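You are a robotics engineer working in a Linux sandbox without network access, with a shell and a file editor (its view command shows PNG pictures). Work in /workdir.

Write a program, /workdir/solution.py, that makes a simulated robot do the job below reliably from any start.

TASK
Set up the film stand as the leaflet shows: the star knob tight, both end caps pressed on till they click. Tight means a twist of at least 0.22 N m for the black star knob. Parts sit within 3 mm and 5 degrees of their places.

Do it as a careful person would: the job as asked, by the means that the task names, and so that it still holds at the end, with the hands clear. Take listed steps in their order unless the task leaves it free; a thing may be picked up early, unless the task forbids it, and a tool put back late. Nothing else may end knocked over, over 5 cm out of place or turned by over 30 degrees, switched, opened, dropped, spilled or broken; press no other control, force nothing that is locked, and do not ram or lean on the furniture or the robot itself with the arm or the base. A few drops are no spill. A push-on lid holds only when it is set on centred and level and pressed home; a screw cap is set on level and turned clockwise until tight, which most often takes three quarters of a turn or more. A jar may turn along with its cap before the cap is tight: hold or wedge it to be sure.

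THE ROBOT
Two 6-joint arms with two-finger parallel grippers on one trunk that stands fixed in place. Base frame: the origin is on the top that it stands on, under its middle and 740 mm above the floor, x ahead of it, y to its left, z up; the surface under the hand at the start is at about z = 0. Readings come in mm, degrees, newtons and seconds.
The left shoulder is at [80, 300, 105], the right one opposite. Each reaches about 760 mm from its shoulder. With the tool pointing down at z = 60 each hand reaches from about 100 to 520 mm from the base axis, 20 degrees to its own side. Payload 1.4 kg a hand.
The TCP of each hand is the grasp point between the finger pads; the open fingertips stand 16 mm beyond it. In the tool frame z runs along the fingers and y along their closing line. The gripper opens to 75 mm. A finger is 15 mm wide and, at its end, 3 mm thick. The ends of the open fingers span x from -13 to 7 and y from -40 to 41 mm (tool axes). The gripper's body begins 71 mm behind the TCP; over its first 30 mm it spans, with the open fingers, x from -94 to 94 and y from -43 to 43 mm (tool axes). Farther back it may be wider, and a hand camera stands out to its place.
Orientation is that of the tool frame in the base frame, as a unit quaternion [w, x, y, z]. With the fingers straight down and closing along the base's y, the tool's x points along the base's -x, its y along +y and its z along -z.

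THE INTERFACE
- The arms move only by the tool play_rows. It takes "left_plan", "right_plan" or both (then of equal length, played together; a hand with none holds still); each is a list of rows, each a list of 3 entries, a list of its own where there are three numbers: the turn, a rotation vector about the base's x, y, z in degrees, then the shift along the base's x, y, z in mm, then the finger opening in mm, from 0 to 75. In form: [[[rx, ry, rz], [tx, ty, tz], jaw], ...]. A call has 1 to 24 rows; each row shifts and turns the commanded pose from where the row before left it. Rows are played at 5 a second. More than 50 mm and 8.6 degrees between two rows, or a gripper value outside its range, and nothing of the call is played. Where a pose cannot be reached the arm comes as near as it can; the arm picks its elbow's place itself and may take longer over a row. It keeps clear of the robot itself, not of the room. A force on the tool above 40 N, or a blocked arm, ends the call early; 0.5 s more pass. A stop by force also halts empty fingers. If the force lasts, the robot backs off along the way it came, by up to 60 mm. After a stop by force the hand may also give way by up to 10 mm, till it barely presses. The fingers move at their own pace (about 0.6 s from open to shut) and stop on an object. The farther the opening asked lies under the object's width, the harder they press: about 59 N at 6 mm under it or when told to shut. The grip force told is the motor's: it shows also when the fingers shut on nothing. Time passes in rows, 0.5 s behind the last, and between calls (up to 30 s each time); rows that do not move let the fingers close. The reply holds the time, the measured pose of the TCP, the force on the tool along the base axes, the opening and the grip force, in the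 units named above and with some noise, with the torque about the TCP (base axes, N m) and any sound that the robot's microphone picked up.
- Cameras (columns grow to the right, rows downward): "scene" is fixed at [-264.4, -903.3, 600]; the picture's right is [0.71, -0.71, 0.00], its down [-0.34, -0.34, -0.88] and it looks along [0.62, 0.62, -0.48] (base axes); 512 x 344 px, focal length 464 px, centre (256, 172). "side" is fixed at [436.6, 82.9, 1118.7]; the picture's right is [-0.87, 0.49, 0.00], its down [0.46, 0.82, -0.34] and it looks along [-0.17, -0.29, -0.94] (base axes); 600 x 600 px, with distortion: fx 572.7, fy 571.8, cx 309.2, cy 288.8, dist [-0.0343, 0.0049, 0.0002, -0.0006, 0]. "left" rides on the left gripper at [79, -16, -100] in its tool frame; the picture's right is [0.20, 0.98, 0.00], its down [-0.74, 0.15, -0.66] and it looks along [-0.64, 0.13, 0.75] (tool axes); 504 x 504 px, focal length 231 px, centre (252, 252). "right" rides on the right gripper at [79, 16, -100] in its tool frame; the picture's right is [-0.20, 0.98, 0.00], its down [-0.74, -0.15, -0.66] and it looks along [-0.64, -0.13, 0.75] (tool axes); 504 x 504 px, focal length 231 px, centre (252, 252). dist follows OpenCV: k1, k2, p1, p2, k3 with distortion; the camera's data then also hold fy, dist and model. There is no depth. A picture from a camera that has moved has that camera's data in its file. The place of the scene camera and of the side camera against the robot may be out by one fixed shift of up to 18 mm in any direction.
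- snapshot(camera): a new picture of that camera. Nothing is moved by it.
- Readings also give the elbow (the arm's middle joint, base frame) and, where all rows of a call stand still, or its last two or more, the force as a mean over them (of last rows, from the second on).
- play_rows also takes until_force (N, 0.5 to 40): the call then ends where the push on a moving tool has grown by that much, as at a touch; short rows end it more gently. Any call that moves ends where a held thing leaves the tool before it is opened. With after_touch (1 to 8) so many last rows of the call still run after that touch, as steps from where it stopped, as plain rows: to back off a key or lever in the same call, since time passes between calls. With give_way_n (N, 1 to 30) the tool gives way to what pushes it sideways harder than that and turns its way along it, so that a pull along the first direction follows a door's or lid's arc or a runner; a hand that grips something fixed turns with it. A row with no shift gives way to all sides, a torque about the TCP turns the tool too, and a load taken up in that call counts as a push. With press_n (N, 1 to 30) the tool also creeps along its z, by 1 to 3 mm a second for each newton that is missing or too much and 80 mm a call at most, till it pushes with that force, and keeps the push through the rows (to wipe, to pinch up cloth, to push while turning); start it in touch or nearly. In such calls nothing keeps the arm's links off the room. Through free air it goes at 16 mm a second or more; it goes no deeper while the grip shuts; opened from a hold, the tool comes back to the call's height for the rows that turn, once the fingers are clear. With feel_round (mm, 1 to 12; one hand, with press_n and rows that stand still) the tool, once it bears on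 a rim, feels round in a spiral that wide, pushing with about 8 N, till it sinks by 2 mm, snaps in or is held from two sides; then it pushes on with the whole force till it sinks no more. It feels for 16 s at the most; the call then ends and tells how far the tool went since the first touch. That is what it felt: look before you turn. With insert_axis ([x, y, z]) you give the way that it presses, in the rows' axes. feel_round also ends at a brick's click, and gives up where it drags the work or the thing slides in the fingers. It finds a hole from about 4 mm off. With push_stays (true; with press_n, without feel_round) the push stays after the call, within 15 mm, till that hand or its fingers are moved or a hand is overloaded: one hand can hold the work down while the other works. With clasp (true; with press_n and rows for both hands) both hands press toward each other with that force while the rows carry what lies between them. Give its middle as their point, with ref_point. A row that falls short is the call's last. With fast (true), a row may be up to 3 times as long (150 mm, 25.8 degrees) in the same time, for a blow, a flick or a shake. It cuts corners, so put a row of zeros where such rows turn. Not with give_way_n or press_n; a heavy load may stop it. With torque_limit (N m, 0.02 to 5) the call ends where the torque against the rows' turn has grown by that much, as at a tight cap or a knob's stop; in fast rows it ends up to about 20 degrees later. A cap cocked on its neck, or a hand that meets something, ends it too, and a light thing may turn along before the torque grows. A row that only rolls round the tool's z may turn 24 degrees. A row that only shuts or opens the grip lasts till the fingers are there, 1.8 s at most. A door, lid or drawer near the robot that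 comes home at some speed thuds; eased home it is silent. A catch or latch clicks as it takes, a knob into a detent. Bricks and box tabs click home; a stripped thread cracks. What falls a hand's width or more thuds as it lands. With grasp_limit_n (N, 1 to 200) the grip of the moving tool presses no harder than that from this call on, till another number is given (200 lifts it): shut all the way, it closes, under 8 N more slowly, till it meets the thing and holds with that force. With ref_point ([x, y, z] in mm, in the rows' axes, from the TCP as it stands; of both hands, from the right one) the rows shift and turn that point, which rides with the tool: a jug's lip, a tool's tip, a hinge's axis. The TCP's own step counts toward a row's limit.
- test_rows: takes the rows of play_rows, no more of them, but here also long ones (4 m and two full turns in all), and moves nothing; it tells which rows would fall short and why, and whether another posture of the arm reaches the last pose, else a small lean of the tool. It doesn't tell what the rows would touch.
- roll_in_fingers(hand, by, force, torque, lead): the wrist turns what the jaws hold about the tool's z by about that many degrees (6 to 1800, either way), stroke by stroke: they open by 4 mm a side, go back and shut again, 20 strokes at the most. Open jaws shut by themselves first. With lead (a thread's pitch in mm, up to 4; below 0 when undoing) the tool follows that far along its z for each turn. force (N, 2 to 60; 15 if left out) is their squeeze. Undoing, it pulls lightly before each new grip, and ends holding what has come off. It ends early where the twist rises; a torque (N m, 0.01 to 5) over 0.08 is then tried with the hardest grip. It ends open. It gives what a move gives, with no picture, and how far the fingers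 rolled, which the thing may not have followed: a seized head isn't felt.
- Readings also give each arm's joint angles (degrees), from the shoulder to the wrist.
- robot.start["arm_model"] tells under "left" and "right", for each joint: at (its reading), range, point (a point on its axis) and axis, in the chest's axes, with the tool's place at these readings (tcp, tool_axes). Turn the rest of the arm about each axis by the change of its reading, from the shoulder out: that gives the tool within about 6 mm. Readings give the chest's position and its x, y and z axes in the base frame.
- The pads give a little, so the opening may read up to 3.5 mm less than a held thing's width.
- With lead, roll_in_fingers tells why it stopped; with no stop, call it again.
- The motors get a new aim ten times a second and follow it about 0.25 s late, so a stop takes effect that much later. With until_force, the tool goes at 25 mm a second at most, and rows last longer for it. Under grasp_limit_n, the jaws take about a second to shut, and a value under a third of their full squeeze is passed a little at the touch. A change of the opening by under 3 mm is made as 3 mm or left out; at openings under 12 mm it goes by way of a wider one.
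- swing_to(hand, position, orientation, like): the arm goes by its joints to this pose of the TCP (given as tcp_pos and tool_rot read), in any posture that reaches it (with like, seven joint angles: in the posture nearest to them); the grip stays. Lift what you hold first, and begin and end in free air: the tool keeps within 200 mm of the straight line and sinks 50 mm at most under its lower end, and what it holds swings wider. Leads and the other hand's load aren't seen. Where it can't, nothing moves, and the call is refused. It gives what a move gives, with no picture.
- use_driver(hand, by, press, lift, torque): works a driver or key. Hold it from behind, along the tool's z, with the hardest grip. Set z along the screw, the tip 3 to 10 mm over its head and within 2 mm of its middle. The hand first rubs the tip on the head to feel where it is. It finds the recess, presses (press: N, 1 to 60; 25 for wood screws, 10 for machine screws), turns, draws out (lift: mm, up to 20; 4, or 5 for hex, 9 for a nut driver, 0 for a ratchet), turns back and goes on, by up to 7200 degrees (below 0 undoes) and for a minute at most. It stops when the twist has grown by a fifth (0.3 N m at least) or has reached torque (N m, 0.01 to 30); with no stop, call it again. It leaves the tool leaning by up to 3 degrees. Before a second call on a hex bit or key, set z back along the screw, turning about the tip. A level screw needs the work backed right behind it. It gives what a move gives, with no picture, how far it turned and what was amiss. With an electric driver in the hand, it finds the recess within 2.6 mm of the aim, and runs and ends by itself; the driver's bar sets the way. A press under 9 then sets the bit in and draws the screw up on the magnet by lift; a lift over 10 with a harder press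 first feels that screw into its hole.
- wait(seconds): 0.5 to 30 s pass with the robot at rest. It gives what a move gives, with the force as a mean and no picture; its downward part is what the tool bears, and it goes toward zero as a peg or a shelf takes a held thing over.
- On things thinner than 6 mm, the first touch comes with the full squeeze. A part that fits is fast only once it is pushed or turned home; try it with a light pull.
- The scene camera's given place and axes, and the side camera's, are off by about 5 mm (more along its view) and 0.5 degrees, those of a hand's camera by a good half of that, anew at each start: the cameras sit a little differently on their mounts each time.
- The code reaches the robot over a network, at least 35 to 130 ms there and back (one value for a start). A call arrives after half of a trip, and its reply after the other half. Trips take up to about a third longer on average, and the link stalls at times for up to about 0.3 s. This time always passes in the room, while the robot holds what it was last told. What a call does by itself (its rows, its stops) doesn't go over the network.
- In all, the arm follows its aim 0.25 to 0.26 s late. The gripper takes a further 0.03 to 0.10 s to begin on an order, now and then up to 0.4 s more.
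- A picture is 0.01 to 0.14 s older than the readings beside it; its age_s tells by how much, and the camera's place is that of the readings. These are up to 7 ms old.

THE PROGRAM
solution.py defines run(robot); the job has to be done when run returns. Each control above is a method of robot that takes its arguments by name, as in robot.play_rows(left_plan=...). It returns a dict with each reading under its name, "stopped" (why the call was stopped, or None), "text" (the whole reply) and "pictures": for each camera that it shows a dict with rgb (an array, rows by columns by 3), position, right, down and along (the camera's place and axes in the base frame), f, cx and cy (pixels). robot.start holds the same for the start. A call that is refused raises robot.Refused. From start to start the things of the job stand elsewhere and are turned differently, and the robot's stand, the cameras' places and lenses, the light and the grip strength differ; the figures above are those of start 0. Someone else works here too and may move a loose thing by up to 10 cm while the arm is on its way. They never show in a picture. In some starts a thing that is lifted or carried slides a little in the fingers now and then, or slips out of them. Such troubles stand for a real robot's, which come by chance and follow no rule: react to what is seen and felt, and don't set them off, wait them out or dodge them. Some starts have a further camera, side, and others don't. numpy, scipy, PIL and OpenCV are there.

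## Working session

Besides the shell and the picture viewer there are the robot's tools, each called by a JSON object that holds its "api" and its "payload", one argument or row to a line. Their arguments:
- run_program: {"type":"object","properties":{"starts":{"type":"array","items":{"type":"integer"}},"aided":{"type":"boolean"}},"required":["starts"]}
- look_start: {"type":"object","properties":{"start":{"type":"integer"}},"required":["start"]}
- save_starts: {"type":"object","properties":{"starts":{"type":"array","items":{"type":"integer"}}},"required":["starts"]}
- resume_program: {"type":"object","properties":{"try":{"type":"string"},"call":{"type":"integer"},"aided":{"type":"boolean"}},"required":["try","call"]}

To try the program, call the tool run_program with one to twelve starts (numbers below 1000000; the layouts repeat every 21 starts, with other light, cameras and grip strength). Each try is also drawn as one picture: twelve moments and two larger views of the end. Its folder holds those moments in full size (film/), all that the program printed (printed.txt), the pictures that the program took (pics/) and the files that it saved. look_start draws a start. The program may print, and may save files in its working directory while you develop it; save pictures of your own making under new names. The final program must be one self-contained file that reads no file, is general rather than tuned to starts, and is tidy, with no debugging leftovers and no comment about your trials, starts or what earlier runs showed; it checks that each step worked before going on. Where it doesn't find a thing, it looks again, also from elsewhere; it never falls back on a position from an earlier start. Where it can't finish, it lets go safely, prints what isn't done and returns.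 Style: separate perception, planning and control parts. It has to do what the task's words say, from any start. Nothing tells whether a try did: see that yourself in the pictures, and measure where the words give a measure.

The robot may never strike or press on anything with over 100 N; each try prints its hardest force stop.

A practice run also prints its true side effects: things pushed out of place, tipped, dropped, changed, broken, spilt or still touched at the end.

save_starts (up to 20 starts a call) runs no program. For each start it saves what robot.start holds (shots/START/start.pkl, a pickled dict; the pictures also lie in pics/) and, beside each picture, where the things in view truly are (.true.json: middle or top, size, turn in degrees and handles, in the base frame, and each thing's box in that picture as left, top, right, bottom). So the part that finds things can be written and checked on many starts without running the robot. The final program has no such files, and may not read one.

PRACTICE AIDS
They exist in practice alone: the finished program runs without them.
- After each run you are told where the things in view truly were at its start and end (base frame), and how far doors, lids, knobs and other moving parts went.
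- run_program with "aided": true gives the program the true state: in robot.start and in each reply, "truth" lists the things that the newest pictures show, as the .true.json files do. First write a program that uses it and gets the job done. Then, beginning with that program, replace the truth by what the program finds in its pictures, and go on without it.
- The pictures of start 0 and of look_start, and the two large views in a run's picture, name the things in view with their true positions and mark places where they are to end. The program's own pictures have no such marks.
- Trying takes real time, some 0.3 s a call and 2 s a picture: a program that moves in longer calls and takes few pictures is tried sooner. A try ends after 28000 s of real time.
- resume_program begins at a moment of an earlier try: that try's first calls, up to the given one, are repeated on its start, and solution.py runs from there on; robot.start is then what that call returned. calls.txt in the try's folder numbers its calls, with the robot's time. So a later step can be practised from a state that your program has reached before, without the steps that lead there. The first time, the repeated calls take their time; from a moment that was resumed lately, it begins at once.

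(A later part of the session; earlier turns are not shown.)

```bash
cd /workdir; cat src/s4_scene.py
```

```text
# ======================================================================================
# Perception: calibration and the state of the table
# ======================================================================================

class Calibration:
    """A Kalman filter over the errors of both arms and the poses of some things.

    An arm's errors are six joint offsets, a nudge of the whole arm and a nudge of its camera. The whole arm is
    nudged about where the tool is in the home posture, and the joint offsets do not shift the tool there.
    """

    HOME = vec(0, 25, 72, 83, 0, 0)
    USUAL_ERRORS = vec(0, 1.1, -0.6, 1, 0, 0, 0, 0, 0, 0, -1.1, 0, 0, 0, 0, 0, 0, 0)
    ARM_ERRORS = spread(0.8, 0.4, 0.7, 2.5, 1.7, 2, 2, 2.5, 2.5, 0.25, 0.25, 0.1, 2.3, 2.3, 2.3, 0.25, 0.25, 0.25)
    PICTURE_ERRORS = spread(0.06, 0.08, *[0.06] * 4, 0.1, 0.1, 0.1, 0, 0, 0, 0.1, 0.1, 0.1, 0.03, 0.03, 0.03)
    SHAPE_ERRORS = spread(0.2, 0.2, 0.2, 0.15, 0.15, 0.15)

    def __init__(self):
        self.errors = {hand: self.USUAL_ERRORS.copy() for hand in HANDS}
        self.things = []
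        self.cov = block_diag(self.ARM_ERRORS, self.ARM_ERRORS)

    def offset(self, hand, errors):
        read, true = forward(hand, [self.HOME, self.HOME + errors[:6]])[:, :3, 3]
        return nudge(shift(read), errors[6:12]) @ shift(-true)

    def links(self, hand, joints, extra=0):
        """Where the arm's links truly are at these readings. The upper arm stays on its base."""
        errors = self.errors[hand] + extra
        offset, (upper, *others) = self.offset(hand, errors), link_poses(hand, joints + errors[:6])
        return [upper] + [offset @ link for link in others]

    def tool(self, hand, joints):
        return self.links(hand, joints)[3]

    def joints(self, hand, poses, margin=2.0):
        """The readings at which the tool truly has these poses; NaN where out of reach."""
        errors = self.errors[hand]
        joints = solve_joints(hand, inverse(self.offset(hand, errors)) @ poses) - errors[:6]
        return within_limits(hand, joints, margin)

    def camera(self, picture, extra=0):
        mount = nudge(CAMERA_MOUNT[picture.hand], (self.errors[picture.hand] + extra)[12:])
        return self.links(picture.hand, picture.joints, extra)[3] @ mount

    def span(self, owner):
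        if owner in HANDS:
            return slice(0, 18) if owner == "left" else slice(18, 36)
        first = 36 + 6 * self.things.index(owner)
        return slice(first, first + 6)

    def track(self, thing, cov):
        """Starts to follow a thing from its present pose: the stand for good, a part in place of the last."""
        self.things = self.things[:1] + [thing]
        size = self.span(thing).start
        self.cov = block_diag(self.cov[:size, :size], cov)

    def slopes(self, picture, pose):
        """How a pose seems to move in a picture with each of the arm's errors."""
        camera = self.camera(picture)
        return np.array([difference(camera @ inverse(self.camera(picture, step)) @ pose, pose)
                         for step in np.eye(18) * 0.01]).T * 100

    def doubt(self, picture, pose, thing=None, in_hand=False):
        """How a pose as seen in a picture depends on the filter's state, and its covariance."""
        slopes = self.slopes(picture, pose)
        if in_hand:
            slopes[:, :12] = 0
        rows = np.zeros((6, len(self.cov)))
        rows[:, self.span(picture.hand)] = slopes
        if thing:
            rows[:, self.span(thing)] = np.eye(6)
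        return rows, rows @ self.cov @ rows.T + slopes @ self.PICTURE_ERRORS @ slopes.T + self.SHAPE_ERRORS

    def learn(self, rows, cov, pose, fit):
        """Takes in a fit that was made from the prior (pose, cov), unless it is far-fetched."""
        step, weights = difference(fit.pose, pose), np.linalg.inv(cov)
        if step @ weights @ step > 40:
            return False
        gain = self.cov @ rows.T @ weights
        change = gain @ step
        self.cov = self.cov - gain @ (cov - fit.cov) @ gain.T
        for hand in HANDS:
            self.errors[hand] += change[self.span(hand)]
        for thing in self.things:
            thing.pose = nudge(thing.pose, change[self.span(thing)])
        return True


def table_tone(pictures):
    """The table's greenness and warmth in a camera: the commonest tone among the pale greens."""
    tones = np.vstack([picture.tones()[:220:4, ::4].reshape(-1, 3) for picture in pictures])
    tones = tones[tones[:, 0] > np.log(70), 1:]
    counts, greens, warms = np.histogram2d(*tones.T, [np.arange(0.08, 0.33, 0.01), np.arange(-0.25, 0.3, 0.02)])
    row, column = np.unravel_index(ndimage.uniform_filter(counts, 5, mode="constant").argmax(), counts.shape)
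    tone = vec(greens[row], warms[column])
    for _ in range(3):
        near = tones[np.all(np.abs(tones - tone) < (0.03, 0.06), 1)]
        tone = np.median(near, 0) if len(near) else tone
    return tone


class Scene:
    """What is known of the table: the stand, the leaflet, the wall, the parts and the free room."""

    def __init__(self):
        self.calibration = Calibration()
        self.tones = {}
        self.stand = self.leaflet = self.wall = None
        self.things, self.traces, self.phantoms = [], [], []

    def solids(self, without=(), also=()):
        """The convex bodies of all that stands on the table, each with its pose."""
        shapes = [(ROBOT_FEET, np.eye(4)), (LEAFLET_BULK, self.leaflet.pose)]
        shapes += [(t.kind.shape, t.pose) for t in (self.stand, *self.things, *also) if t not in without]
        return [(solid, pose) for shape, pose in shapes for solid in shape.solids]

    def view(self, picture, without=(), held=()):
        """A picture with all that may hide things in it; held things come as (kind, pose in the tool)."""
        tool, jaw = self.calibration.tool(picture.hand, picture.joints), round(picture.jaw)
        screens = [(fingers(jaw), tool, 1.2), (palm(jaw), tool, 2.0), (ROBOT_FEET, np.eye(4), 0.0)]
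        screens += [(kind.shape, tool @ pose, 1.5) for kind, pose in held]
        if self.leaflet and self.leaflet not in without:
            screens.append((LEAFLET_BULK, self.leaflet.pose, 2.0))
        screens += [(thing.kind.shape, thing.pose, 1.0) for thing in [self.stand] + self.things
                    if thing and thing not in without]
        return View(picture, self.calibration.camera(picture), self.tones[picture.hand], screens)

    def calibrate_on_fingers(self, picture):
        tool, jaw = self.calibration.tool(picture.hand, picture.joints), round(picture.jaw, 1)
        view = View(picture, self.calibration.camera(picture), self.tones[picture.hand], [(palm(round(jaw)), tool, 2.0)])
        rows, cov = self.calibration.doubt(picture, tool, in_hand=True)
        fit = fit_pose(view, fingers(jaw), "black", tool, cov)
        return fit.support > 0.5 and self.calibration.learn(rows, cov, tool, fit)

    def observe(self, picture, thing, held=()):
        """Refines a tracked thing and the calibration by a picture. Gives the fit if it is sound."""
        view = self.view(picture, without=[thing], held=held)
        if view.open_to(thing.inside).mean() < 0.1:
            return None
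        rows, cov = self.calibration.doubt(picture, thing.pose, thing)
        fit = fit_pose(view, thing.kind.shape, thing.kind.colour, thing.pose, cov)
        if fit.support < 0.55 or fit.count < 25:
            return None
        seen = inverse(view.camera) @ fit.pose
        if not self.calibration.learn(rows, cov, thing.pose, fit):
            return None
        fit.pose = self.calibration.camera(picture) @ seen
        return fit

    def check(self, picture, thing, cov, height=0):
        """Fits a thing near its believed pose, or a height above it; None if too little of it can be seen."""
        view, pose = self.view(picture, without=[thing]), raised(thing.pose, height)
        fit = fit_pose(view, thing.kind.shape, thing.kind.colour, pose, cov + self.calibration.doubt(picture, pose)[1])
        return fit if fit.count >= 20 and fit.share > 0.3 else None

    def see_on_post(self, picture, thing, depth):
        """The sound fits of a thing at its seat and at the top of its post, which is `depth` higher."""
        play = spread(0.6, 0.6, 4, 0.3, 0.3, 25 if thing.kind is KNOB else 0.5)
        fits = [self.check(picture, thing, play, height) for height in (0, depth)]
        return [fit for fit in fits if fit and fit.support > 0.55]

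    def review(self, picture, but=None):
        """Corrects the places of the loose things near the camera, and forgets those that are gone."""
        for thing in [t for t in self.things if not t.fitted and t is not but]:
            if self.range_to(picture, thing.middle) > 330:
                continue
            fit = self.check(picture, thing, thing.play(3, 0.7, 3))
            if fit and fit.share > 0.7 and fit.support > 0.65 and fit.quality > 0.3:
                thing.pose = fit.pose
                self.settle(thing)
            elif fit and fit.share > 0.7 and fit.support < 0.45 and fit.tint < 0.12:
                self.lose(thing, thing.place)

    def lose(self, thing, where):
        """Notes that a thing's place is no longer known, and where to look for it first."""
        self.things = [other for other in self.things if other is not thing]
        self.traces.append(where)

    def see_load(self, picture, kind, pose):
        """Finds a held thing near its believed pose in the tool, or farther off if it has slid."""
        view, tool = self.view(picture), self.calibration.tool(picture.hand, picture.joints)
        axes = block_diag(tool[:3, :3], tool[:3, :3])
        doubt = self.calibration.doubt(picture, tool @ pose, in_hand=True)[1]
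        firm = spread(1.5, 0.3, 1.5, 0.4, 1.5, 0.4)
        loose = spread(5, 0.5, 5, 1, 8, 6 if kind.symmetry else 1)
        fits = [fit_pose(view, kind.shape, kind.colour, tool @ pose, axes @ firm @ axes.T + doubt)]
        fits += [fit_pose(view, kind.shape, kind.colour, raised(tool @ pose, -slide), axes @ loose @ axes.T + doubt)
                 for slide in np.arange(0, 0.6 * kind.height, 12)]
        fit = max(fits, key=lambda fit: fit.support + 0.1 * (fit is fits[0]))
        return fit if fit.support > 0.5 else None

    def sight(self, picture, points, without=()):
        """How well a picture shows each point, from 0 to 1."""
        view = self.view(picture, without)
        return view.open_to(points) * np.minimum(1, (280 / norm(points - view.camera[:3, 3])) ** 2)

    def find_stand(self, pictures):
        """Tries each patch of blue as the stand, and calibrates both arms on the best."""
        best = Fit(None, None)
        for picture in pictures:
            view = self.view(picture)
            count, labels = cv2.connectedComponents(cv2.erode(view.mask("blue"), None).astype(np.uint8))
            for label in np.flatnonzero(np.bincount(labels.ravel())[1:] > 1200) + 1:
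                points = view.ground(np.argwhere(labels == label)[::5, ::-1].astype(float), 11)
                middle, sides, yaw = cv2.minAreaRect(points[:, :2].astype(np.float32))
                if not (90 < min(sides) < 170 and 170 < max(sides) < 290 and norm(vec(*middle)) < 750):
                    continue
                for half_turn in (0, 180):
                    pose = shift(*middle, 0) @ turn(2, yaw + half_turn + 90 * (sides[0] > sides[1]))
                    cov = self.calibration.doubt(picture, pose)[1] + spread(8, 8, 1, 0.1, 0.1, 3)
                    fit = fit_pose(view, STAND.shape, "blue", pose, cov)
                    if fit.quality * fit.share > best.quality * best.share:
                        best, best_picture = fit, picture
        if best.quality * best.share < 0.45:
            return False
        self.stand = Thing(STAND, shift(*best.pose[:2, 3], 0) @ turn(2, heading(best.pose[:, 0])))
        self.calibration.track(self.stand, spread(15, 15, 0.2, 0.05, 0.05, 3))
        for picture in sorted(pictures, key=lambda p: (p is not best_picture, self.range_to(p, self.stand.place))):
            if self.view(picture, [self.stand]).open_to(apply(self.stand.pose, STAND.shape.corners[:8])).mean() > 0.45:
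                self.observe(picture, self.stand)
        return True

    def range_to(self, picture, point):
        return norm(self.calibration.camera(picture)[:3, 3] - point)

    def find_leaflet(self, pictures):
        """The leaflet stands behind the stand; its paper must fill the board in all pictures."""
        views = [self.view(picture) for picture in pictures]
        spans = np.linspace(-0.98, 0.98, 12), np.linspace(0.02, 0.98, 9)
        board = np.array([(210 * u, -96 + 139 * v, 265 * v) for u in spans[0] for v in spans[1]])
        fringe = np.array([(u, -96 + 139 * v, 265 * v) for u in (-228, 228) for v in spans[1]]
                          + [(210 * u, y, z) for u in spans[0] for y, z in ((-112, 0), (52, 280))])

        def agreement(poses):
            total = 0
            for view in views:
                paper = cv2.morphologyEx(view.mask("paper"), cv2.MORPH_CLOSE, np.ones((9, 9)))[:260] * 2 - 1
                paper = cv2.copyMakeBorder(paper[1:, 1:], 1, 1, 1, 1, cv2.BORDER_CONSTANT)
                total = total + sample(paper, view.pixels(apply(poses, board))).mean(1)
                total = total - 0.5 * sample(np.maximum(paper, 0), view.pixels(apply(poses, fringe))).mean(1)
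            return total

        pose, random = self.stand.pose @ shift(260, 0, 0) @ turn(2, -90), np.random.default_rng(0)
        for scatter in (60, 25, 10, 4):
            poses = np.array([nudge(pose, step * scatter * vec(1, 1, 0, 0, 0, 0.15))
                              for step in random.standard_normal((500, 6))] + [pose])
            pose = poses[agreement(poses).argmax()]
        fits = [fit_pose(view, LEAFLET.shape, "paper", pose, spread(6, 6, 1, 0.3, 0.3, 1.5)) for view in views]
        fits = [fit for fit in fits if fit.quality > 0.35 and fit.share > 0.4]
        step = np.median([difference(fit.pose, pose) for fit in fits] or np.zeros((1, 6)), 0)
        self.leaflet = Thing(LEAFLET, nudge(pose, step * vec(1, 1, 0, 0, 0, 1)))

    def near_table(self, points):
        """Within the arms' reach, clear of their feet and this side of the wall."""
        reach = np.min([norm((points - arm_base(hand))[..., :2]) for hand in HANDS], 0)
        return (reach > 105) & (reach < 780) & (points[..., 0] > -120) & (self.wall_distance(points) > 10)

    def wall_distance(self, points):
        return self.wall - points @ self.stand.pose[:3, 0]

    def floor_height(self, thing):
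        """The height of what is under a thing's middle."""
        eye = vec(*thing.middle[:2], max(thing.bottom, 6) + 9)
        drops = [solid.entry(apply(inverse(pose), eye), -pose[2:3, :3], 0.6)[0] for solid, pose in self.solids([thing])]
        return eye[2] - min([eye[2]] + [drop for drop in drops if drop > 0])

    def clearance(self, thing, move=0):
        """How far a thing is from the nearest other one, or would be after a move."""
        skin = apply(thing.pose, thing.kind.shape.skin(4)) + move
        return min(solid.distance(apply(inverse(pose), skin)).min() for solid, pose in self.solids([thing]))

    def settle(self, thing):
        """Sets a thing's pose to the nearest in which it can rest, unless it leans or hangs on something."""
        pose = max(thing.ends, key=lambda end: end[2, 2])
        angle = min((rest for rest, _ in thing.kind.rests), key=lambda rest: abs(rest - thing.angle))
        floor, rest = self.floor_height(thing), thing.kind.resting(angle)
        thing.askew = (abs(angle - thing.angle) > 5 or thing.bottom > floor + 12) and self.clearance(thing) < 6
        if not thing.askew:
            axis = 2 if angle % 180 else 0
            pose = shift(*thing.middle[:2], floor) @ turn(2, heading(pose[:, axis]) - heading(rest[:, axis])) @ rest
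        thing.pose = pose

    def patches(self, view, kind):
        """The pixels of each patch of a kind's colour that is not yet accounted for."""
        pixels = np.argwhere(cv2.morphologyEx(view.mask(kind.colour), cv2.MORPH_OPEN, np.ones((2, 2)))[::2, ::2])
        pixels = pixels[:, ::-1] * 2.0
        points = view.ground(pixels, kind.height * 0.6)
        near = (norm(points - view.camera[:3, 3]) < 700) & self.near_table(points)
        pixels, points = pixels[near], points[near]
        keep = (self.view(view.picture, [self.stand]).open_to(points)
                & view.open_to(view.ground(pixels, 0.3 * kind.height + 13)))
        marks = np.zeros(view.picture.raw[::2, ::2].shape[:2], np.uint8)
        marks[tuple(pixels[keep, ::-1].astype(int).T // 2)] = 1
        count, labels = cv2.connectedComponents(marks)
        patches = [np.argwhere(labels == label)[:, ::-1] * 2.0 for label in range(1, count)]
        return [patch for patch in patches if len(patch) >= 4]

    def lay(self, view, kind, patch, angle, level):
        """A thing that rests at an angle from upright, lengthwise along a patch seen at a share of its height."""
        rest, floor = kind.resting(angle), 0
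        for _ in range(2):
            points = view.ground(patch, floor + 2 * level * Thing(kind, rest).middle[2])[:, :2]
            yaw = heading(np.linalg.svd(points - points.mean(0), full_matrices=False)[2][0])
            thing = Thing(kind, shift(*points.mean(0), floor) @ turn(2, yaw) @ rest)
            floor = self.floor_height(thing)
        return thing

    def guesses(self, view, kind, patch, angle, leaning):
        """Things at an angle from upright that might show as a patch.

        A patch that is too big may be several things, one that is too small just a thing's top.
        """
        whole = self.lay(view, kind, patch, angle, 0.57)
        outline = view.pixels(apply(whole.pose, kind.shape.corners)).astype(np.float32)
        ratio = 4 * len(patch) / max(1.0, cv2.contourArea(cv2.convexHull(outline)))
        if not (0.25 if angle else 0.12) < ratio < 8:
            return
        starts = patch[np.linspace(0, len(patch) - 1, round(ratio) if ratio > 1.7 else 1).astype(int)]
        groups = vq(patch, kmeans(patch, starts)[0])[0]
        for group, level in itertools.product(np.unique(groups), [0.57] + [1] * (ratio < 0.7 and kind is ROLLER)):
            thing = self.lay(view, kind, patch[groups == group], angle, level)
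            for yaw in range(0, 180 if kind.two_ended else 360, 45) if angle % 180 else [0]:
                yield Thing(kind, turned(thing.pose, thing.middle, yaw))
                if leaning and self.clearance(thing) < 12:
                    yield Thing(kind, turned(thing.pose, thing.middle, yaw), askew=True)

    def confirm(self, guess, views):
        """Follows a guess through the views, nearest first. Gives the thing, rated by its best views."""
        thing, kind, marks, weights = replace(guess), guess.kind, [0.0], [600.0 ** -2 / 4]
        cov = thing.play(3, 2, 4)
        for view in sorted(views, key=lambda v: norm(v.camera[:3, 3] - guess.place)):
            if len(marks) > 5 or view.open_to(thing.inside).mean() < 0.6:
                continue
            blur = self.calibration.doubt(view.picture, thing.pose)[1] * 0.3 + spread(1, 1, 0.5, 0.1, 0.1, 0.3)
            fit = fit_pose(view, kind.shape, kind.colour, thing.pose, cov + blur)
            marks.append(fit.quality)
            weights.append(norm(view.camera[:3, 3] - guess.place) ** -2)
            if fit.quality > 0.5:
                gain = cov @ np.linalg.inv(cov + blur)
                thing.pose = nudge(thing.pose, gain @ difference(fit.pose, thing.pose))
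                cov = cov - gain @ (cov + blur - fit.cov) @ gain.T
        if thing.askew:
            afloat = 3 + abs(self.clearance(thing)) + max(0, -thing.bottom)
        else:
            afloat = abs(thing.bottom - self.floor_height(thing))
        refuted = sum(other.kind is kind and norm(other.middle - thing.middle) < 30 for other in self.phantoms)
        thing.quality = np.average(marks, weights=weights) - 0.012 * afloat - 0.1 * refuted
        return thing

    def candidates(self, kind, fresh, views, fallen):
        found = []
        for view, (angle, _) in itertools.product(fresh, kind.rests if fallen else kind.rests[:1]):
            for patch in self.patches(view, kind):
                for guess in self.guesses(view, kind, patch, angle, fallen):
                    if not fallen and any(norm(t.middle - guess.middle) < 15 and t.quality > 0.65 for t in found):
                        continue
                    doubt = 4 + 0.2 * max(kind.shape.radius, kind.height / 2)
                    fit = fit_pose(view, kind.shape, kind.colour, guess.pose, guess.play(doubt, 2.5, 20))
                    if fit.quality > 0.5 and fit.share > 0.5 and not any(
                            norm(difference(t.pose, fit.pose)) < 4 for t in found):
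                        found.append(self.confirm(replace(guess, pose=fit.pose), views))
        return found

    def loose(self):
        """The parts that are still to be fitted."""
        return [thing for thing in self.things if not thing.fitted and thing.kind is not HOLDER]

    def missing(self):
        return [kind for kind in LOOSE_KINDS if sum(t.kind is kind for t in self.things) < kind.count]

    def find_parts(self, fresh, pictures=None, fallen=True):
        """Looks in the fresh pictures for all that is missing, and confirms it in all the pictures. Gives the finds.

        What is found first hides its pixels from a second round.
        """
        pictures, known = pictures or fresh, len(self.things)
        for least in (0.62, 0.5):
            views, before = [self.view(picture) for picture in pictures], len(self.things)
            if least > 0.5 or before > known:
                found = [thing for kind in self.missing()
                         for thing in self.candidates(kind, views[-len(fresh):], views, fallen)]
            for thing in sorted(found, key=lambda t: -t.quality):
                if thing.quality < least or thing.kind not in self.missing() or any(map(thing.overlaps, self.things)):
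                    continue
                if any(other.kind.colour == thing.kind.colour for other in self.things[before:]):
                    thing = self.confirm(thing, [self.view(picture) for picture in pictures])
                if thing.quality > least:
                    self.things.append(thing)
            for thing in self.things[known:]:
                self.settle(thing)
        return self.things[known:]

    def reconsider(self, thing, pictures):
        """Replaces a thing by what close pictures show at or near its place, if they show one of its kind."""
        self.things.remove(thing)
        views = [self.view(picture) for picture in pictures]
        found = [self.confirm(thing, views)] + self.candidates(thing.kind, views, views, fallen=True)
        found = [new for new in found if norm(new.middle - thing.middle) < 150 and new.quality > 0.56
                 and not any(map(new.overlaps, self.things))]
        if found:
            self.things.append(max(found, key=lambda new: new.quality))
            self.settle(self.things[-1])
        else:
            self.phantoms.append(thing)
            self.lose(thing, thing.place)

    def map_table(self, pictures):
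        """Notes where bare table is seen, and from that how far off the wall is."""
        self.cells = np.stack(np.meshgrid(np.arange(-150, 950, 5.0), np.arange(-900, 900, 5.0), [0.0],
                                          indexing="ij"), -1)[:, :, 0]
        self.bare = np.zeros(self.cells.shape[:2], bool)
        for picture in pictures:
            view = self.view(picture)
            seen = sample(cv2.erode(view.mask("table"), None), view.pixels(self.cells)) > 0.9
            seen &= (norm(self.cells - view.camera[:3, 3]) < 800) & picture.inside(view.pixels(self.cells))
            self.bare |= seen
        patches = ndimage.label(ndimage.binary_opening(self.bare, iterations=2))[0]
        main = patches == np.bincount(patches[patches > 0]).argmax()
        self.wall = np.percentile(self.cells[main] @ self.stand.pose[:3, 0], 99.8)
```

```bash
cd /workdir; cat src/s7_task.py
```

```text
# ======================================================================================
# The task
# ======================================================================================

@contextmanager
def reported_setback():
    """A setback ends the block, but not the job."""
    try:
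        yield
    except Setback as setback:
        print(f"Setback: {setback}.")


class Job:
    HOVER, MOST_SLIDE, ATTEMPTS = 11, 9, 10
    STROKE, THREAD_LEAD, THREAD_START, TIGHT = 120, 1.5, 8, 0.45

    def __init__(self, robot):
        self.robot, self.scene = robot, Scene()
        self.calibration, self.planner = self.scene.calibration, Planner(self.scene)
        self.arms = {hand: Arm(robot, hand, self.calibration) for hand in HANDS}

    # ---------------------------------------------------------------- moving

    def route(self, arm, posture):
        """A free way for an arm to a posture, by way of its rest if need be."""
        for stops in ([arm.joints, posture], [arm.joints, self.planner.rests[arm.hand], posture]):
            legs = [self.planner.route(arm.hand, a, b, arm.jaw, arm.load) for a, b in zip(stops, stops[1:])]
            if all(legs):
                return sum(legs, [])
        raise Setback(f"the {arm.hand} arm has no free way")

    def travel(self, arm, posture):
        arm.follow(self.route(arm, posture))

    def go(self, arm, posture):
        """Takes an arm through free air to a posture, once the other one is at rest."""
        for other in self.arms.values():
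            if other is not arm and np.abs(other.joints - self.planner.rests[other.hand]).max() > 4:
                self.rest(other)
        self.travel(arm, posture)

    def rest(self, arm):
        self.travel(arm, self.planner.rests[arm.hand])

    def go_above(self, arm, option):
        self.go(arm, self.planner.above(arm.hand, option))

    # ---------------------------------------------------------------- looking round

    def draw_in(self, arm, picture):
        """Takes a hand from its start up to its perch, clear of the stand's posts and the leaflet."""
        red, green, blue = cv2.split(balanced(picture.raw[:200], picture.cast))
        if ((blue > 1.55 * red) & (blue > 1.15 * green)).mean() > 0.1:
            arm.glide(raised(arm.tool, np.clip(153 - arm.tool[2, 3], 0, 35)))
        else:
            arm.glide(shift(-50, 28 * HANDS[arm.hand], 0) @ arm.tool)
        arm.follow([perch(arm.joints[0], arm.joints[5])])
        arm.jaw = 10.0
        arm.follow([perch(0, HANDS[arm.hand] * 90)])

    def sweep(self, arm, stops):
        """Pictures from the perch; each stop is a yaw and a roll of the hand toward the other arm."""
        pictures, inward = [], -HANDS[arm.hand]
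        for yaw, roll in stops:
            posture = perch(inward * yaw, inward * roll)
            if self.scene.wall is None or self.planner.gaps(arm.hand, posture[None], arm.jaw) > 20:
                with reported_setback():
                    arm.follow([posture] if self.scene.wall is None else self.route(arm, posture))
                    pictures.append(arm.picture())
        return pictures

    def survey(self):
        """Looks over the table between the arms first, and outward once it is known where the wall is."""
        scene, pictures = self.scene, []
        first = {hand: arm.picture(self.robot.start) for hand, arm in self.arms.items()}
        for hand, arm in self.arms.items():
            self.draw_in(arm, first[hand])
        for hand, arm in self.arms.items():
            own = self.sweep(arm, ((0, -90), (25, -90), (50, -90), (75, -90), (60, 90), (35, 90), (10, 90)))
            scene.tones[hand] = table_tone(own)
            scene.calibrate_on_fingers(first[hand])
            pictures += own
        if not scene.find_stand(pictures):
            for arm in self.arms.values():
                pictures += self.sweep(arm, ((45, 0), (20, 45), (20, -45), (0, -110), (0, 110), (0, 0)))
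            if not scene.find_stand(pictures):
                raise Stuck("the stand was not found")
        scene.find_leaflet(pictures)
        scene.map_table(pictures)
        self.planner.choose_rests()
        for arm in self.arms.values():
            pictures += self.sweep(arm, ((-15, 90), (-40, 90), (-65, 90), (-25, -90)))
            self.rest(arm)
        scene.map_table(pictures)
        scene.find_parts(pictures, fallen=False)
        with reported_setback():
            self.search(pictures)

    def look(self, postures_of, order, earlier):
        """Takes a picture from the first new posture that an arm can get to, in the order given. May give None."""
        used = [(it.hand, it.joints) for it in (*self.arms.values(), *earlier)]
        blanks = [arm.blank_picture(joints) for hand, arm in self.arms.items() for joints in postures_of(hand)
                  if all(np.abs(joints - other).max() > 4 for whose, other in used if whose == hand)]
        for blank in order(blanks):
            arm = self.arms[blank.hand]
            if self.planner.route(arm.hand, arm.joints, blank.joints, arm.jaw):
                self.go(arm, blank.joints)
                return arm.picture()
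        return None

    def look_at(self, points, weights, without=(), earlier=()):
        """Takes the picture that shows most of the weighted points."""
        order = partial(self.planner.best_views, points=points, weights=weights, without=without)
        picture = self.look(self.planner.lookouts, order, earlier)
        if not picture:
            raise Setback("there is no place to look from")
        return picture

    def inspect(self, thing):
        """Looks at a thing from close by and from two sides, and finds it anew: this tells how it lies."""
        pictures = []
        for _ in range(2):
            order = partial(self.planner.best_close_ups, thing=thing, earlier=pictures)
            pictures += filter(None, [self.look(partial(self.planner.close_ups, thing=thing), order, pictures)])
        if pictures or thing.quality < 0.68:
            self.scene.reconsider(thing, pictures)

    def search(self, pictures=(), most=12):
        """Looks for missing parts: first where they were lost, then where the table was seen least."""
        scene, pictures = self.scene, list(pictures)
        points = scene.cells[::6, ::6].reshape(-1, 3) + 15 * UP
        points = points[scene.near_table(points)]
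        reach = np.min([norm(points - arm_base(hand)) for hand in HANDS], 0)
        weights = np.clip((720 - reach) / 100, 0, 1)
        weights *= 0.03 + sum(np.exp(-(norm((points - trace)[:, :2]) / 150) ** 2) for trace in scene.traces)
        for fresh in [pictures[:]] * bool(pictures) + [None] * most:
            if set(scene.missing()) <= {HOLDER}:
                break
            if not fresh:
                fresh = [self.look_at(points, weights, earlier=pictures)]
                scene.review(fresh[0])
                pictures += fresh
            for picture in fresh:
                weights *= 1 - 0.9 * scene.sight(picture, points)
            for thing in scene.find_parts(fresh, pictures):
                self.inspect(thing)
        scene.traces.clear()

    def find(self, kind):
        """The parts of a kind that are still to be fitted."""
        def known():
            return [thing for thing in self.scene.loose() if thing.kind is kind]

        if self.scene.traces or not known():
            self.search(most=16)
        if not known():
            raise Stuck(f"the {kind.name} was not found")
        return known()

    # ---------------------------------------------------------------- taking and leaving

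    def take(self, way):
        """Looks at a thing from above and again from close by, grips it and lifts it."""
        arm, thing, kind, pick = self.arms[way.hand], way.thing, way.thing.kind, way.pick
        thing.pose = turned(pick.pose, thing.middle, -way.grip.skew) @ inverse(way.grip.pose)
        hold = inverse(thing.pose) @ pick.pose
        self.planner.failed_picks.append(pick.pose)
        arm.jaw = kind.opening
        self.go_above(arm, pick)
        self.calibration.track(thing, thing.play(6, 1, 4))
        self.scene.review(self.watch(arm, thing), but=thing)
        tool = thing.pose @ hold
        if self.scene.traces or np.isinf(self.planner.tighter.tighter.rate(
                arm.hand, tool[None], np.outer((0, 0.5, 1), pick.away), kind.opening, [thing])).any():
            raise Setback(f"the {kind.name} can't be taken as planned")
        arm.glide(shift(0.36 * pick.away) @ tool)
        self.watch(arm, thing)
        arm.glide(thing.pose @ hold, stride=5, until_force=12)
        if norm(difference(arm.tool, thing.pose @ hold)[:3]) < 5:
            arm.grip(0.0)
        width = np.ptp(apply(inverse(way.grip.pose), kind.shape.corners)[:, 1])
        if not 0.55 * width < arm.width < width + 8:
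            arm.grip(kind.opening)
            arm.leave(pick.away)
            self.scene.lose(thing, thing.place)
            raise Setback(f"the fingers did not get the {kind.name}")
        pose = inverse(arm.tool) @ turned(thing.pose, thing.middle, way.grip.skew)
        arm.load = Load(thing, shift(0, -apply(pose, UP * hold[2, 3])[1], 0) @ pose, arm.width)
        arm.clicked = False
        self.scene.things.remove(thing)
        self.planner.failed_picks.clear()
        arm.leave(pick.away)
        self.mind_load(arm)

    def watch(self, arm, thing):
        """Takes a picture and corrects a thing's pose by it. Gives the picture."""
        picture = arm.picture()
        if not self.scene.observe(picture, thing):
            self.scene.lose(thing, thing.place)
            raise Setback(f"the {thing.kind.name} is not where it was")
        return picture

    def find_load(self, arm, picture):
        """Updates how the held thing sits in the fingers. Gives how far it has slid or turned; None if unseen."""
        fit, before = self.scene.see_load(picture, arm.load.thing.kind, arm.load.pose), arm.load.pose
        if not fit:
            return None
        arm.load.pose = inverse(self.calibration.tool(arm.hand, picture.joints)) @ fit.pose
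        return max(norm(arm.load.pose[:3, 3] - before[:3, 3]), angle_between(arm.load.pose[:3, 2], before[:3, 2]))

    def mind_load(self, arm):
        """Makes sure that the held thing has not slid in the fingers."""
        before = arm.load.pose
        if (self.find_load(arm, arm.picture()) or 0) > self.MOST_SLIDE:
            raise Setback(f"the {arm.load.thing.kind.name} has slid in the fingers")
        arm.load.pose = before

    def carry(self, arm, option):
        """Brings the held thing above its place, with a look at it before the last stretch."""
        *route, goal = self.route(arm, self.planner.above(arm.hand, option))
        last = ([arm.joints] + route)[-1]
        length = norm(np.diff(forward(arm.hand, [last, goal])[:, :3, 3], axis=0))[0]
        route += [goal + (last - goal) * 80 / length] if length > 110 else []
        if route:
            arm.follow(route)
            self.mind_load(arm)
        arm.follow([goal])

    def tool_for(self, arm, goal):
        """The tool's pose that brings the held thing to a goal, turned no more than it has to be."""
        spin = heading((inverse(goal) @ arm.tool @ arm.load.pose)[:, 0])
        if arm.load.thing.kind is TIE_BAR:
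            spin -= wrap(spin, 180)
        return goal @ turn(2, spin) @ inverse(arm.load.pose)

    def let_go(self, arm, pose, lift):
        thing, arm.load = arm.load.thing, None
        arm.grip(thing.kind.opening)
        thing.pose = pose
        self.scene.things.append(thing)
        arm.leave(UP * lift)

    def set_down(self, arm, option):
        """Puts the held thing on the table."""
        thing = arm.load.thing
        self.go_above(arm, option)
        self.find_load(arm, arm.picture())
        thing.pose = arm.tool @ arm.load.pose
        goal = raised(option.pose, max(arm.tool[2, 3] - thing.bottom - option.pose[2, 3] - 1, -3))
        arm.glide(raised(goal, 10), rest=0)
        arm.glide(goal, stride=4, until_force=8)
        self.let_go(arm, arm.tool @ arm.load.pose, self.planner.PICK_LIFT)
        tips_over = thing.angle > 8
        self.scene.settle(thing)
        thing.stay = True
        if tips_over:
            self.inspect(thing)

    def drag(self, thing):
        """Pulls a thing that can't be gripped where it is toward the open."""
        way, planned = self.planner.drag(thing), thing.middle
        if not way:
            self.scene.phantoms.append(thing)
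            self.scene.lose(thing, thing.place)
            raise Setback(f"there is no way to bring the {thing.kind.name} to its place")
        arm = self.arms[way.hand]
        self.go_above(arm, way.touch)
        self.calibration.track(thing, thing.play(6, 1, 4))
        self.watch(arm, thing)
        arm.grip(0.0)
        for height in (14, 5):
            arm.glide(shift(thing.middle - planned + height * UP) @ way.touch.pose)
        arm.press(5)
        start = arm.tool
        arm.glide(shift(way.move) @ start, stride=4, press_n=5, insert_axis=[0, 0, -1])
        for _ in range(2):
            arm.leave(UP * 25)
        thing.pose = shift(*(arm.tool - start)[:2, 3], 0) @ thing.pose
        self.calibration.track(thing, thing.play(10, 1, 15))
        self.watch(arm, thing)

    # ---------------------------------------------------------------- fitting

    def aim(self, arm, step):
        """Looks at the held thing and the stand together. Gives the tool's pose that seats the thing."""
        picture = arm.picture()
        slide = self.find_load(arm, picture)
        if slide is None or slide > self.MOST_SLIDE:
            raise Setback(f"the {step.kind.name} does not sit well in the fingers")
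        stand = self.scene.observe(picture, self.scene.stand, held=[(step.kind, arm.load.pose)])
        self.find_load(arm, picture)
        return self.tool_for(arm, (stand or self.scene.stand).pose @ step.pose)

    def sunk(self, arm, step, seated):
        """How far the held thing's foot is below the top of its post."""
        return step.depth + seated[2, 3] - arm.tool[2, 3]

    def find_post(self, arm, step):
        """Lowers the held thing onto its post. Gives the tool's pose that seats it.

        A touch on the post's top tells how far off the camera judged the thing's distance to be.
        If making up for that does not help, the hand feels round for the hole.
        """
        arm.glide(raised(self.aim(arm, step), step.depth + 7))
        seated = self.aim(arm, step)
        for attempt in range(3):
            for height in (4.5, 2.5):
                arm.glide(raised(seated, step.depth + height), rest=0)
            arm.glide(raised(seated, step.depth - 8), stride=2, until_force=8)
            if attempt == 2 and self.sunk(arm, step, seated) < 4.5:
                arm.press(5, feel_round=5)
                seated = shift(*(arm.tool - seated)[:2, 3], 0) @ seated
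            sunk = self.sunk(arm, step, seated)
            if self.start_thread(arm) if step.kind is KNOB else sunk > 4.5:
                return seated
            ray = apply(arm.tool, arm.load.pose[:3, 3] - CAMERA_MOUNT[arm.hand][:3, 3]) - arm.tool[:3, 3]
            if attempt == 0:
                seated = shift(ray / ray[2] * -np.clip(sunk, -2.5, 2.5)) @ seated
            arm.glide(raised(seated, step.depth + 7), stride=5)
            if attempt == 1:
                seated = self.aim(arm, step)
        raise Setback(f"the {step.kind.name} does not go on its post")

    def start_thread(self, arm):
        """Turns the knob under a light push, then tries it with a light pull. Tells whether it holds."""
        start, axis = arm.tool, (arm.tool @ arm.load.pose)[:3, 3]
        arc = turned(start, axis, np.linspace(0, self.STROKE, 17))
        arm.trace(arc[1:], press_n=5, insert_axis=[0, 0, -1], torque_limit=0.4)
        low = arm.tool
        arm.glide(raised(low, 9), stride=3, until_force=8)
        if arm.tool[2, 3] - low[2, 3] < 4:
            return True
        arm.trace([raised(pose, 6) for pose in arc[::-1]])
        return False

    def tighten(self, arm, step, seated):
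        """Screws the knob down stroke by stroke, until the twist has grown well beyond that of free turning."""
        axis, free_twists = (self.scene.stand.pose @ step.pose)[:3, 3], [0.0]
        load, arm.load = arm.load, None
        for stroke in range(30):
            start = raised(seated, max(0.0, self.THREAD_START - stroke * self.THREAD_LEAD * self.STROKE / 360))
            arc = turned(start, axis, np.linspace(0, self.STROKE, 17))
            arm.grip(64)
            arm.trace(arc[::-1])
            arm.grip(0.0)
            if abs(arm.width - load.width) > 8:
                break
            if arm.trace(arc[1:], torque_limit=0.2):
                free_twists.append(arm.twist)
                continue
            angle = wrap(heading(start[:, 0]) - heading(arm.tool[:, 0]))
            arc = [arm.as_read(pose) for pose in turned(start, axis, np.arange(angle, self.STROKE + 4, 4))]
            for before, after in zip(arc, arc[1:]):
                arm.play([after], rest=3, start=before)
                if arm.twist > self.TIGHT + np.median(free_twists):
                    arm.load = load
                    return
        arm.grip(64)
        raise Stuck("the knob does not get tight")

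    def press_home(self, arm, seated):
        """Presses a cap on, harder each time, until it clicks."""
        arm.glide(seated, stride=4, until_force=8)
        for force in (12, 17, 22):
            if not arm.clicked:
                arm.press(force)
        if not arm.clicked:
            raise Setback("the cap does not click")

    def is_down(self, step, thing, picture=None):
        """Tells by sight, from elsewhere too if need be, whether a part has gone down to its seat.

        If it has not, it is noted as lying on top of its post, or as lost.
        """
        weights, fits = np.ones(len(thing.inside)), []
        for _ in range(3):
            picture = picture or self.look_at(thing.inside, weights, [thing])
            fits += self.scene.see_on_post(picture, thing, step.depth)
            if any(abs(fit.pose[2, 3] - thing.place[2]) < 3 for fit in fits):
                return True
            weights *= 1 - 0.9 * self.scene.sight(picture, thing.inside, [thing])
            picture = None
        high = [fit for fit in fits if fit.pose[2, 3] > step.post[2] - 30]
        if high:
            thing.pose = max(high, key=lambda fit: fit.support).pose
            self.scene.settle(thing)
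        else:
            self.scene.lose(thing, thing.place)
        return False

    def fit(self, step):
        """Does one step of the leaflet, by way of the table if no single grip will do."""
        seat = Seat(self.scene.stand.pose @ step.pose, step.depth + self.HOVER, step.slide,
                    twist=self.STROKE * (step.kind is KNOB), on_post=True)
        for _ in range(8):
            things = self.find(step.kind)
            way = (self.planner.precaution() or self.planner.next_transfer(things, seat)
                   or self.planner.tighter.next_transfer(things, seat))
            if not way:
                self.drag(things[0])
                continue
            arm = self.arms[way.hand]
            self.take(way)
            if way.seat is not seat:
                self.set_down(arm, way.place)
                continue
            self.carry(arm, way.place)
            seated = self.find_post(arm, step)
            if step.kind is KNOB:
                self.tighten(arm, step, way.place.pose)
            elif step.kind is CAP:
                self.press_home(arm, seated)
            else:
                drop = seat.rise - way.place.away[2]
                arm.glide(raised(seated, min(drop, step.depth - self.sunk(arm, step, seated))), stride=5, until_force=8)
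            self.let_go(arm, self.scene.stand.pose @ step.pose, self.sunk(arm, step, seated) + self.HOVER)
            way.thing.fitted = self.is_down(step, way.thing, arm.picture())
            if not way.thing.fitted:
                raise Setback(f"the {step.kind.name} is not seen in its place")
            return
        raise Setback(f"the {step.kind.name} gets no nearer to its place")

    # ---------------------------------------------------------------- setbacks and the end

    def recover(self):
        """Gets the hands empty and up from the table."""
        for arm in self.arms.values():
            if arm.load and arm.width < 5:
                self.scene.lose(arm.load.thing, arm.tool[:3, 3])
                arm.load = None
            if not arm.load and not arm.jaw:
                arm.grip(min(75.0, arm.width + 15))
            if arm.tool[2, 3] < 170:
                arm.leave(UP * 40, until_force=15)
            if arm.load:
                self.unload(arm)

    def unload(self, arm):
        """Puts the held thing on a free place, or else lowers it onto whatever is under it."""
        self.find_load(arm, arm.picture())
        option, thing = self.planner.set_aside(arm.hand, arm.joints, arm.load), arm.load.thing
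        if option:
            self.set_down(arm, option)
        else:
            arm.leave(UP * (20 - arm.tool[2, 3]), stride=5, until_force=8)
            self.let_go(arm, arm.tool @ arm.load.pose, self.planner.PICK_LIFT)
            self.scene.lose(thing, thing.place)

    def fell_into_place(self, step):
        """Looks on the post for a part that was lost over it. The knob and the caps need more than to fall there."""
        thing = Thing(step.kind, self.scene.stand.pose @ step.pose)
        nearest = min((norm((trace - thing.place)[:2]) for trace in self.scene.traces), default=0)
        if step.kind in self.scene.missing() and nearest < 50:
            self.scene.things.append(thing)
            thing.fitted = self.is_down(step, thing) and step.kind not in (KNOB, CAP)
        return thing.fitted

    def insist(self, step):
        for attempt in range(self.ATTEMPTS):
            with reported_setback():
                if attempt:
                    self.recover()
                if not (attempt and self.fell_into_place(step)):
                    self.fit(step)
                return
        raise Stuck(f"the {step.kind.name} could not be fitted")

    def withdraw(self):
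        """Leaves nothing in the hands and takes them clear."""
        for _ in range(4):
            with reported_setback():
                self.recover()
                for arm in self.arms.values():
                    self.rest(arm)
                return


def run(robot):
    job, steps = Job(robot), list(STEPS)
    try:
        job.survey()
        while steps:
            job.insist(steps[0])
            steps.pop(0)
    except (Stuck, Setback) as trouble:
        print(f"Can't finish: {trouble}. Not fitted: {', '.join(step.kind.name for step in steps)}.")
    if job.scene.wall is not None:
        job.withdraw()
```

```bash
cd /workdir; cat src/s6_control.py; cat src/s1_geometry.py
```

```text
# ======================================================================================
# Control: moving one arm
# ======================================================================================

class Stuck(Exception):
    """The job can't be finished."""


class Setback(Exception):
    """A step did not go as planned; it may be tried again after a fresh look."""


def pose_of(position, rotation):
    pose = shift(vec(*position))
    pose[:3, :3] = rotation.as_matrix()
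    return pose


def camera_of(data):
    return pose_of(data["position"], Rotation.from_matrix(np.array([data["right"], data["down"], data["along"]]).T))


class Arm:
    """Moves one arm. All moves start from the readings, so that what the joints give is made up."""

    def __init__(self, robot, hand, calibration):
        self.robot, self.hand, self.calibration = robot, hand, calibration
        self.load, self.clicked = None, False
        self.read(robot.start)
        self.jaw, self.lens = self.width, robot.start["pictures"][hand]
        self.mount, self.cast = inverse(self.reading) @ camera_of(self.lens), colour_cast(self.lens["rgb"])

    def read(self, reply):
        w, x, y, z = reply[f"{self.hand}_tool_rot"]
        self.reading = pose_of(reply[f"{self.hand}_tcp_pos"], Rotation.from_quat([x, y, z, w]))
        self.joints = solve_joints(self.hand, self.reading)
        self.width, self.twist = reply[f"{self.hand}_gripper_width"], reply[f"{self.hand}_moment"][2]
        self.clicked |= any(sound in reply["text"] for sound in ("snap", "click"))
        self.stopped = reply.get("stopped")

    @property
    def tool(self):
        return self.calibration.tool(self.hand, self.joints)

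    def picture(self, reply=None):
        data = (reply or self.robot.snapshot(camera=self.hand))["pictures"][self.hand]
        joints = solve_joints(self.hand, camera_of(data) @ inverse(self.mount))
        return Picture(self.hand, data, joints, self.width, self.cast)

    def blank_picture(self, joints):
        """Stands in for the picture that the camera would take in another posture."""
        return Picture(self.hand, self.lens, joints, self.width)

    def send(self, rows, **options):
        try:
            self.read(self.robot.play_rows(**{f"{self.hand}_plan": rows}, **options))
        except self.robot.Refused as refusal:
            raise Setback(f"a move of the {self.hand} arm was refused ({refusal})") from refusal

    def play(self, poses, rest=1, start=None, **options):
        """Plays rows through poses as the readings give them. Tells whether nothing stopped it.

        A hand that is held by the work names its own start: what it gives way by must not be made up.
        The elbow is moved the more slowly the more it is stretched.
        """
        rows, still = [], [[0, 0, 0], [0, 0, 0], float(min(self.jaw, 75))]
        poses = np.array([self.reading if start is None else start] + poses)
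        elbows = np.nan_to_num(solve_joints(self.hand, poses)[:, 2])
        for k in range(1, len(poses)):
            step, (least, most) = difference(poses[k], poses[k - 1]), sorted(elbows[k - 1:k + 1])
            parts = int(max(norm(step[:3]) / 49, norm(step[3:]) / 8.5, (most - least) / max(1.5, least / 5 - 4.8))) + 1
            rows += [[(step[3:] / parts).tolist(), (step[:3] / parts).tolist(), still[2]]] * parts
        rows += [still] * rest
        for first in range(0, len(rows), 24):
            self.send(rows[first:first + 24], **options)
            stopped = self.stopped
            if self.load and self.width < self.load.width - 4:
                self.send([still] * 3)
                self.load.width = self.width
                if self.width < 5:
                    raise Setback(f"the {self.load.thing.kind.name} slipped out of the fingers")
            if stopped:
                return False
        return True

    def follow(self, postures):
        """Goes through free air from posture to posture, more slowly with a load. Backs off where it falls short."""
        poses, stride = [self.reading], 28.0 if self.load else 42.0
        for a, b in zip([self.joints] + postures, postures):
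            line = forward(self.hand, np.linspace(a, b, 60))
            steps = np.abs([difference(after, before) for before, after in zip(line, line[1:])])
            length = np.r_[0, np.cumsum(np.maximum(norm(steps[:, :3]) / stride, norm(steps[:, 3:]) / 8))]
            shares = np.interp(np.linspace(0, length[-1], int(length[-1]) + 2), length, np.linspace(0, 1, 60))
            poses += list(forward(self.hand, a + np.r_[shares[1:], 1][:, None] * (b - a)))
        if not self.play(poses[1:], rest=0):
            raise Setback(f"the {self.hand} arm was stopped on its way")
        if norm(self.reading[:3, 3] - poses[-1][:3, 3]) > 15:
            self.play([], rest=4)
        if norm(self.reading[:3, 3] - poses[-1][:3, 3]) > 20:
            reached = np.argmin([norm(difference(pose, self.reading)) for pose in poses])
            self.play(poses[:max(reached, 1)][:-4:-1])
            raise Setback(f"the {self.hand} arm fell short")

    def reaches(self, pose):
        return np.isfinite(self.calibration.joints(self.hand, pose, margin=-1.0)).all()

    def as_read(self, pose):
        if not self.reaches(pose):
            raise Setback(f"a pose is out of the {self.hand} arm's reach")
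        return forward(self.hand, self.calibration.joints(self.hand, pose, margin=-1.0))

    def glide(self, pose, stride=15.0, **options):
        """Moves the tool straight to a true pose. Tells whether nothing stopped it."""
        step = difference(self.as_read(pose), self.reading)
        count = int(max(norm(step[:3]) / stride, norm(step[3:]) / 6)) + 1
        return self.play([nudge(self.reading, step * k / count) for k in range(1, count + 1)], **options)

    def leave(self, away, **options):
        """Shifts the tool by a vector, or by as much of it as the arm can."""
        poses = [shift(share * away) @ self.tool for share in np.linspace(1, 0.05, 20)]
        pose = next(filter(self.reaches, poses), None)
        if pose is not None:
            self.glide(pose, **options)

    def trace(self, poses, **options):
        """Moves the tool through true poses. Tells whether nothing stopped it."""
        return self.play([self.as_read(pose) for pose in poses], **options)

    def press(self, force, **options):
        self.play([], rest=8, press_n=force, insert_axis=[0, 0, -1], **options)

    def grip(self, jaw):
        self.jaw = jaw
        self.play([], rest=2)
"""Sets up the film stand as its leaflet shows.

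Units are millimetres, degrees, newtons and seconds; a pose is a 4 x 4 matrix.
The file has six parts: geometry, models, perception, planning, control and the task.
"""
import itertools
from contextlib import contextmanager
from dataclasses import dataclass, field, replace
from functools import lru_cache, partial

import cv2
import numpy as np
from scipy import ndimage
from scipy.cluster.vq import kmeans, vq
from scipy.linalg import block_diag
from scipy.spatial import ConvexHull
from scipy.spatial.transform import Rotation


# ======================================================================================
# Geometry and the arms' kinematics
# ======================================================================================

UP = np.array([0.0, 0.0, 1.0])


def vec(*values):
    return np.array(values, float)


def norm(v):
    return np.linalg.norm(v, axis=-1)


def wrap(angle, period=360.0):
    return (angle + period / 2) % period - period / 2


def heading(v):
    return np.degrees(np.arctan2(v[1], v[0]))


def direction(yaw):
    return vec(np.cos(np.radians(yaw)), np.sin(np.radians(yaw)), 0)


def angle_between(a, b):
    return np.degrees(np.arccos(np.clip(a @ b / (norm(a) * norm(b)), -1, 1)))


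def shift(x, y=None, z=None):
    pose = np.eye(4)
    pose[:3, 3] = x if y is None else (x, y, z)
    return pose


def turn(axis, angle):
    """A rotation about the x (0), y (1) or z (2) axis; many at once for many angles."""
    a = np.radians(angle)
    pose = np.zeros(np.shape(a) + (4, 4))
    i, j = (axis + 1) % 3, (axis + 2) % 3
    pose[..., axis, axis] = pose[..., 3, 3] = 1
    pose[..., i, i] = pose[..., j, j] = np.cos(a)
    pose[..., j, i] = np.sin(a)
    pose[..., i, j] = -np.sin(a)
    return pose


def inverse(pose):
    out = np.eye(4)
    out[:3, :3] = pose[:3, :3].T
    out[:3, 3] = -pose[:3, 3] @ pose[:3, :3]
    return out


def apply(pose, points):
    return points @ np.swapaxes(pose[..., :3, :3], -1, -2) + (
        pose[:3, 3] if pose.ndim == 2 else pose[..., None, :3, 3])


def nudge(pose, step):
    """Shifts a pose by step[:3] and turns it about its origin by the vector step[3:]."""
    out = pose.copy()
    out[:3, :3] = cv2.Rodrigues(np.radians(np.asarray(step[3:], float)))[0] @ pose[:3, :3]
    out[:3, 3] += step[:3]
    return out


def difference(pose, start):
    """The step that nudges start onto pose."""
    spin = Rotation.from_matrix(pose[:3, :3] @ start[:3, :3].T).as_rotvec(degrees=True)
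    return np.r_[pose[:3, 3] - start[:3, 3], spin]


def raised(pose, height):
    return shift(0, 0, height) @ pose


def turned(pose, axis, angles):
    """A pose turned clockwise by an angle, or by each of many, about the upright line through a point."""
    return shift(axis) @ turn(2, -angles) @ shift(-axis) @ pose


def spread(*sigmas):
    return np.diag(np.square(vec(*sigmas)))


HANDS = {"left": 1, "right": -1}
UPPER_ARM, FOREARM, WRIST = 264.0, vec(245, 0, 60), 74.0
TCP_FROM_WRIST = vec(44, 0, 166.4)
POINTING_DOWN = np.diag([-1.0, 1.0, -1.0, 1.0])
# The elbow is kept some degrees from its end: at full stretch the hand strays from where it is read.
JOINT_LIMITS = {
    "left": (vec(-173, -88, 31, -88, -88, -118), vec(148, 118, 175, 88, 88, 118)),
    "right": (vec(-148, -88, 31, -88, -88, -118), vec(173, 118, 175, 88, 88, 118)),
}
CAMERA_MOUNT = {
    "left": nudge(np.eye(4), (78.7, -16.4, -99.5, -34.35, -27.99, 74.68)),
    "right": nudge(np.eye(4), (78.7, 16.4, -99.5, -29.5, -36.27, 96.8)),
}


def arm_base(hand):
    return vec(60, 300 * HANDS[hand], 105)


def bearing(hand, point):
    return heading(point - arm_base(hand))


def tool_pose(point, yaw, tilt):
    """The tool at a point, its closing line level, its fingers leaning by tilt toward yaw."""
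    return shift(point) @ turn(2, yaw) @ turn(1, -tilt) @ POINTING_DOWN


def link_poses(hand, joints):
    """Poses of the upper arm, forearm, wrist and tool; the joints may be many sets."""
    q = np.moveaxis(np.asarray(joints, float), -1, 0)
    upper = shift(arm_base(hand)) @ turn(2, q[0]) @ shift(20, 0, 0) @ turn(1, q[1])
    fore = upper @ shift(0, 0, UPPER_ARM) @ turn(1, q[2] - 90)
    wrist = fore @ shift(FOREARM) @ turn(1, q[3] - 90) @ shift(0, 0, -WRIST)
    tool = wrist @ turn(0, q[4]) @ turn(2, q[5]) @ POINTING_DOWN @ shift(TCP_FROM_WRIST)
    return upper, fore, wrist, tool


def forward(hand, joints):
    return link_poses(hand, joints)[3]


def solve_joints(hand, poses):
    """The joints for one pose or many; NaN where the arm is too short."""
    rot = poses[..., :3, :3]
    wrist = poses[..., :3, 3] - rot @ TCP_FROM_WRIST - arm_base(hand)
    yaw = np.arctan2(wrist[..., 1], wrist[..., 0])
    m = turn(2, -np.degrees(yaw))[..., :3, :3] @ rot @ POINTING_DOWN[:3, :3]
    pitch = np.arctan2(m[..., 0, 2], m[..., 2, 2])
    out = norm(wrist[..., :2]) - 20 + WRIST * np.sin(pitch)
    up = wrist[..., 2] + WRIST * np.cos(pitch)
    fore = norm(FOREARM)
    cosine = (out ** 2 + up ** 2 - UPPER_ARM ** 2 - fore ** 2) / (2 * UPPER_ARM * fore)
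    bend = np.arccos(np.where(np.abs(cosine) < 1, cosine, np.nan))
    shoulder = np.arctan2(out, up) - np.arctan2(fore * np.sin(bend), UPPER_ARM + fore * np.cos(bend))
    elbow = bend + np.arctan2(FOREARM[2], FOREARM[0])
    return np.degrees(np.stack([
        yaw, shoulder, elbow, pitch + np.pi - shoulder - elbow,
        np.arcsin(np.clip(-m[..., 1, 2], -1, 1)), np.arctan2(m[..., 1, 0], m[..., 1, 1])], -1))


def within_limits(hand, joints, margin):
    """The joints, or NaN where one of them comes within the margin of its end."""
    low, high = JOINT_LIMITS[hand]
    return np.where(np.all((joints > low + margin) & (joints < high - margin), -1)[..., None], joints, np.nan)
```

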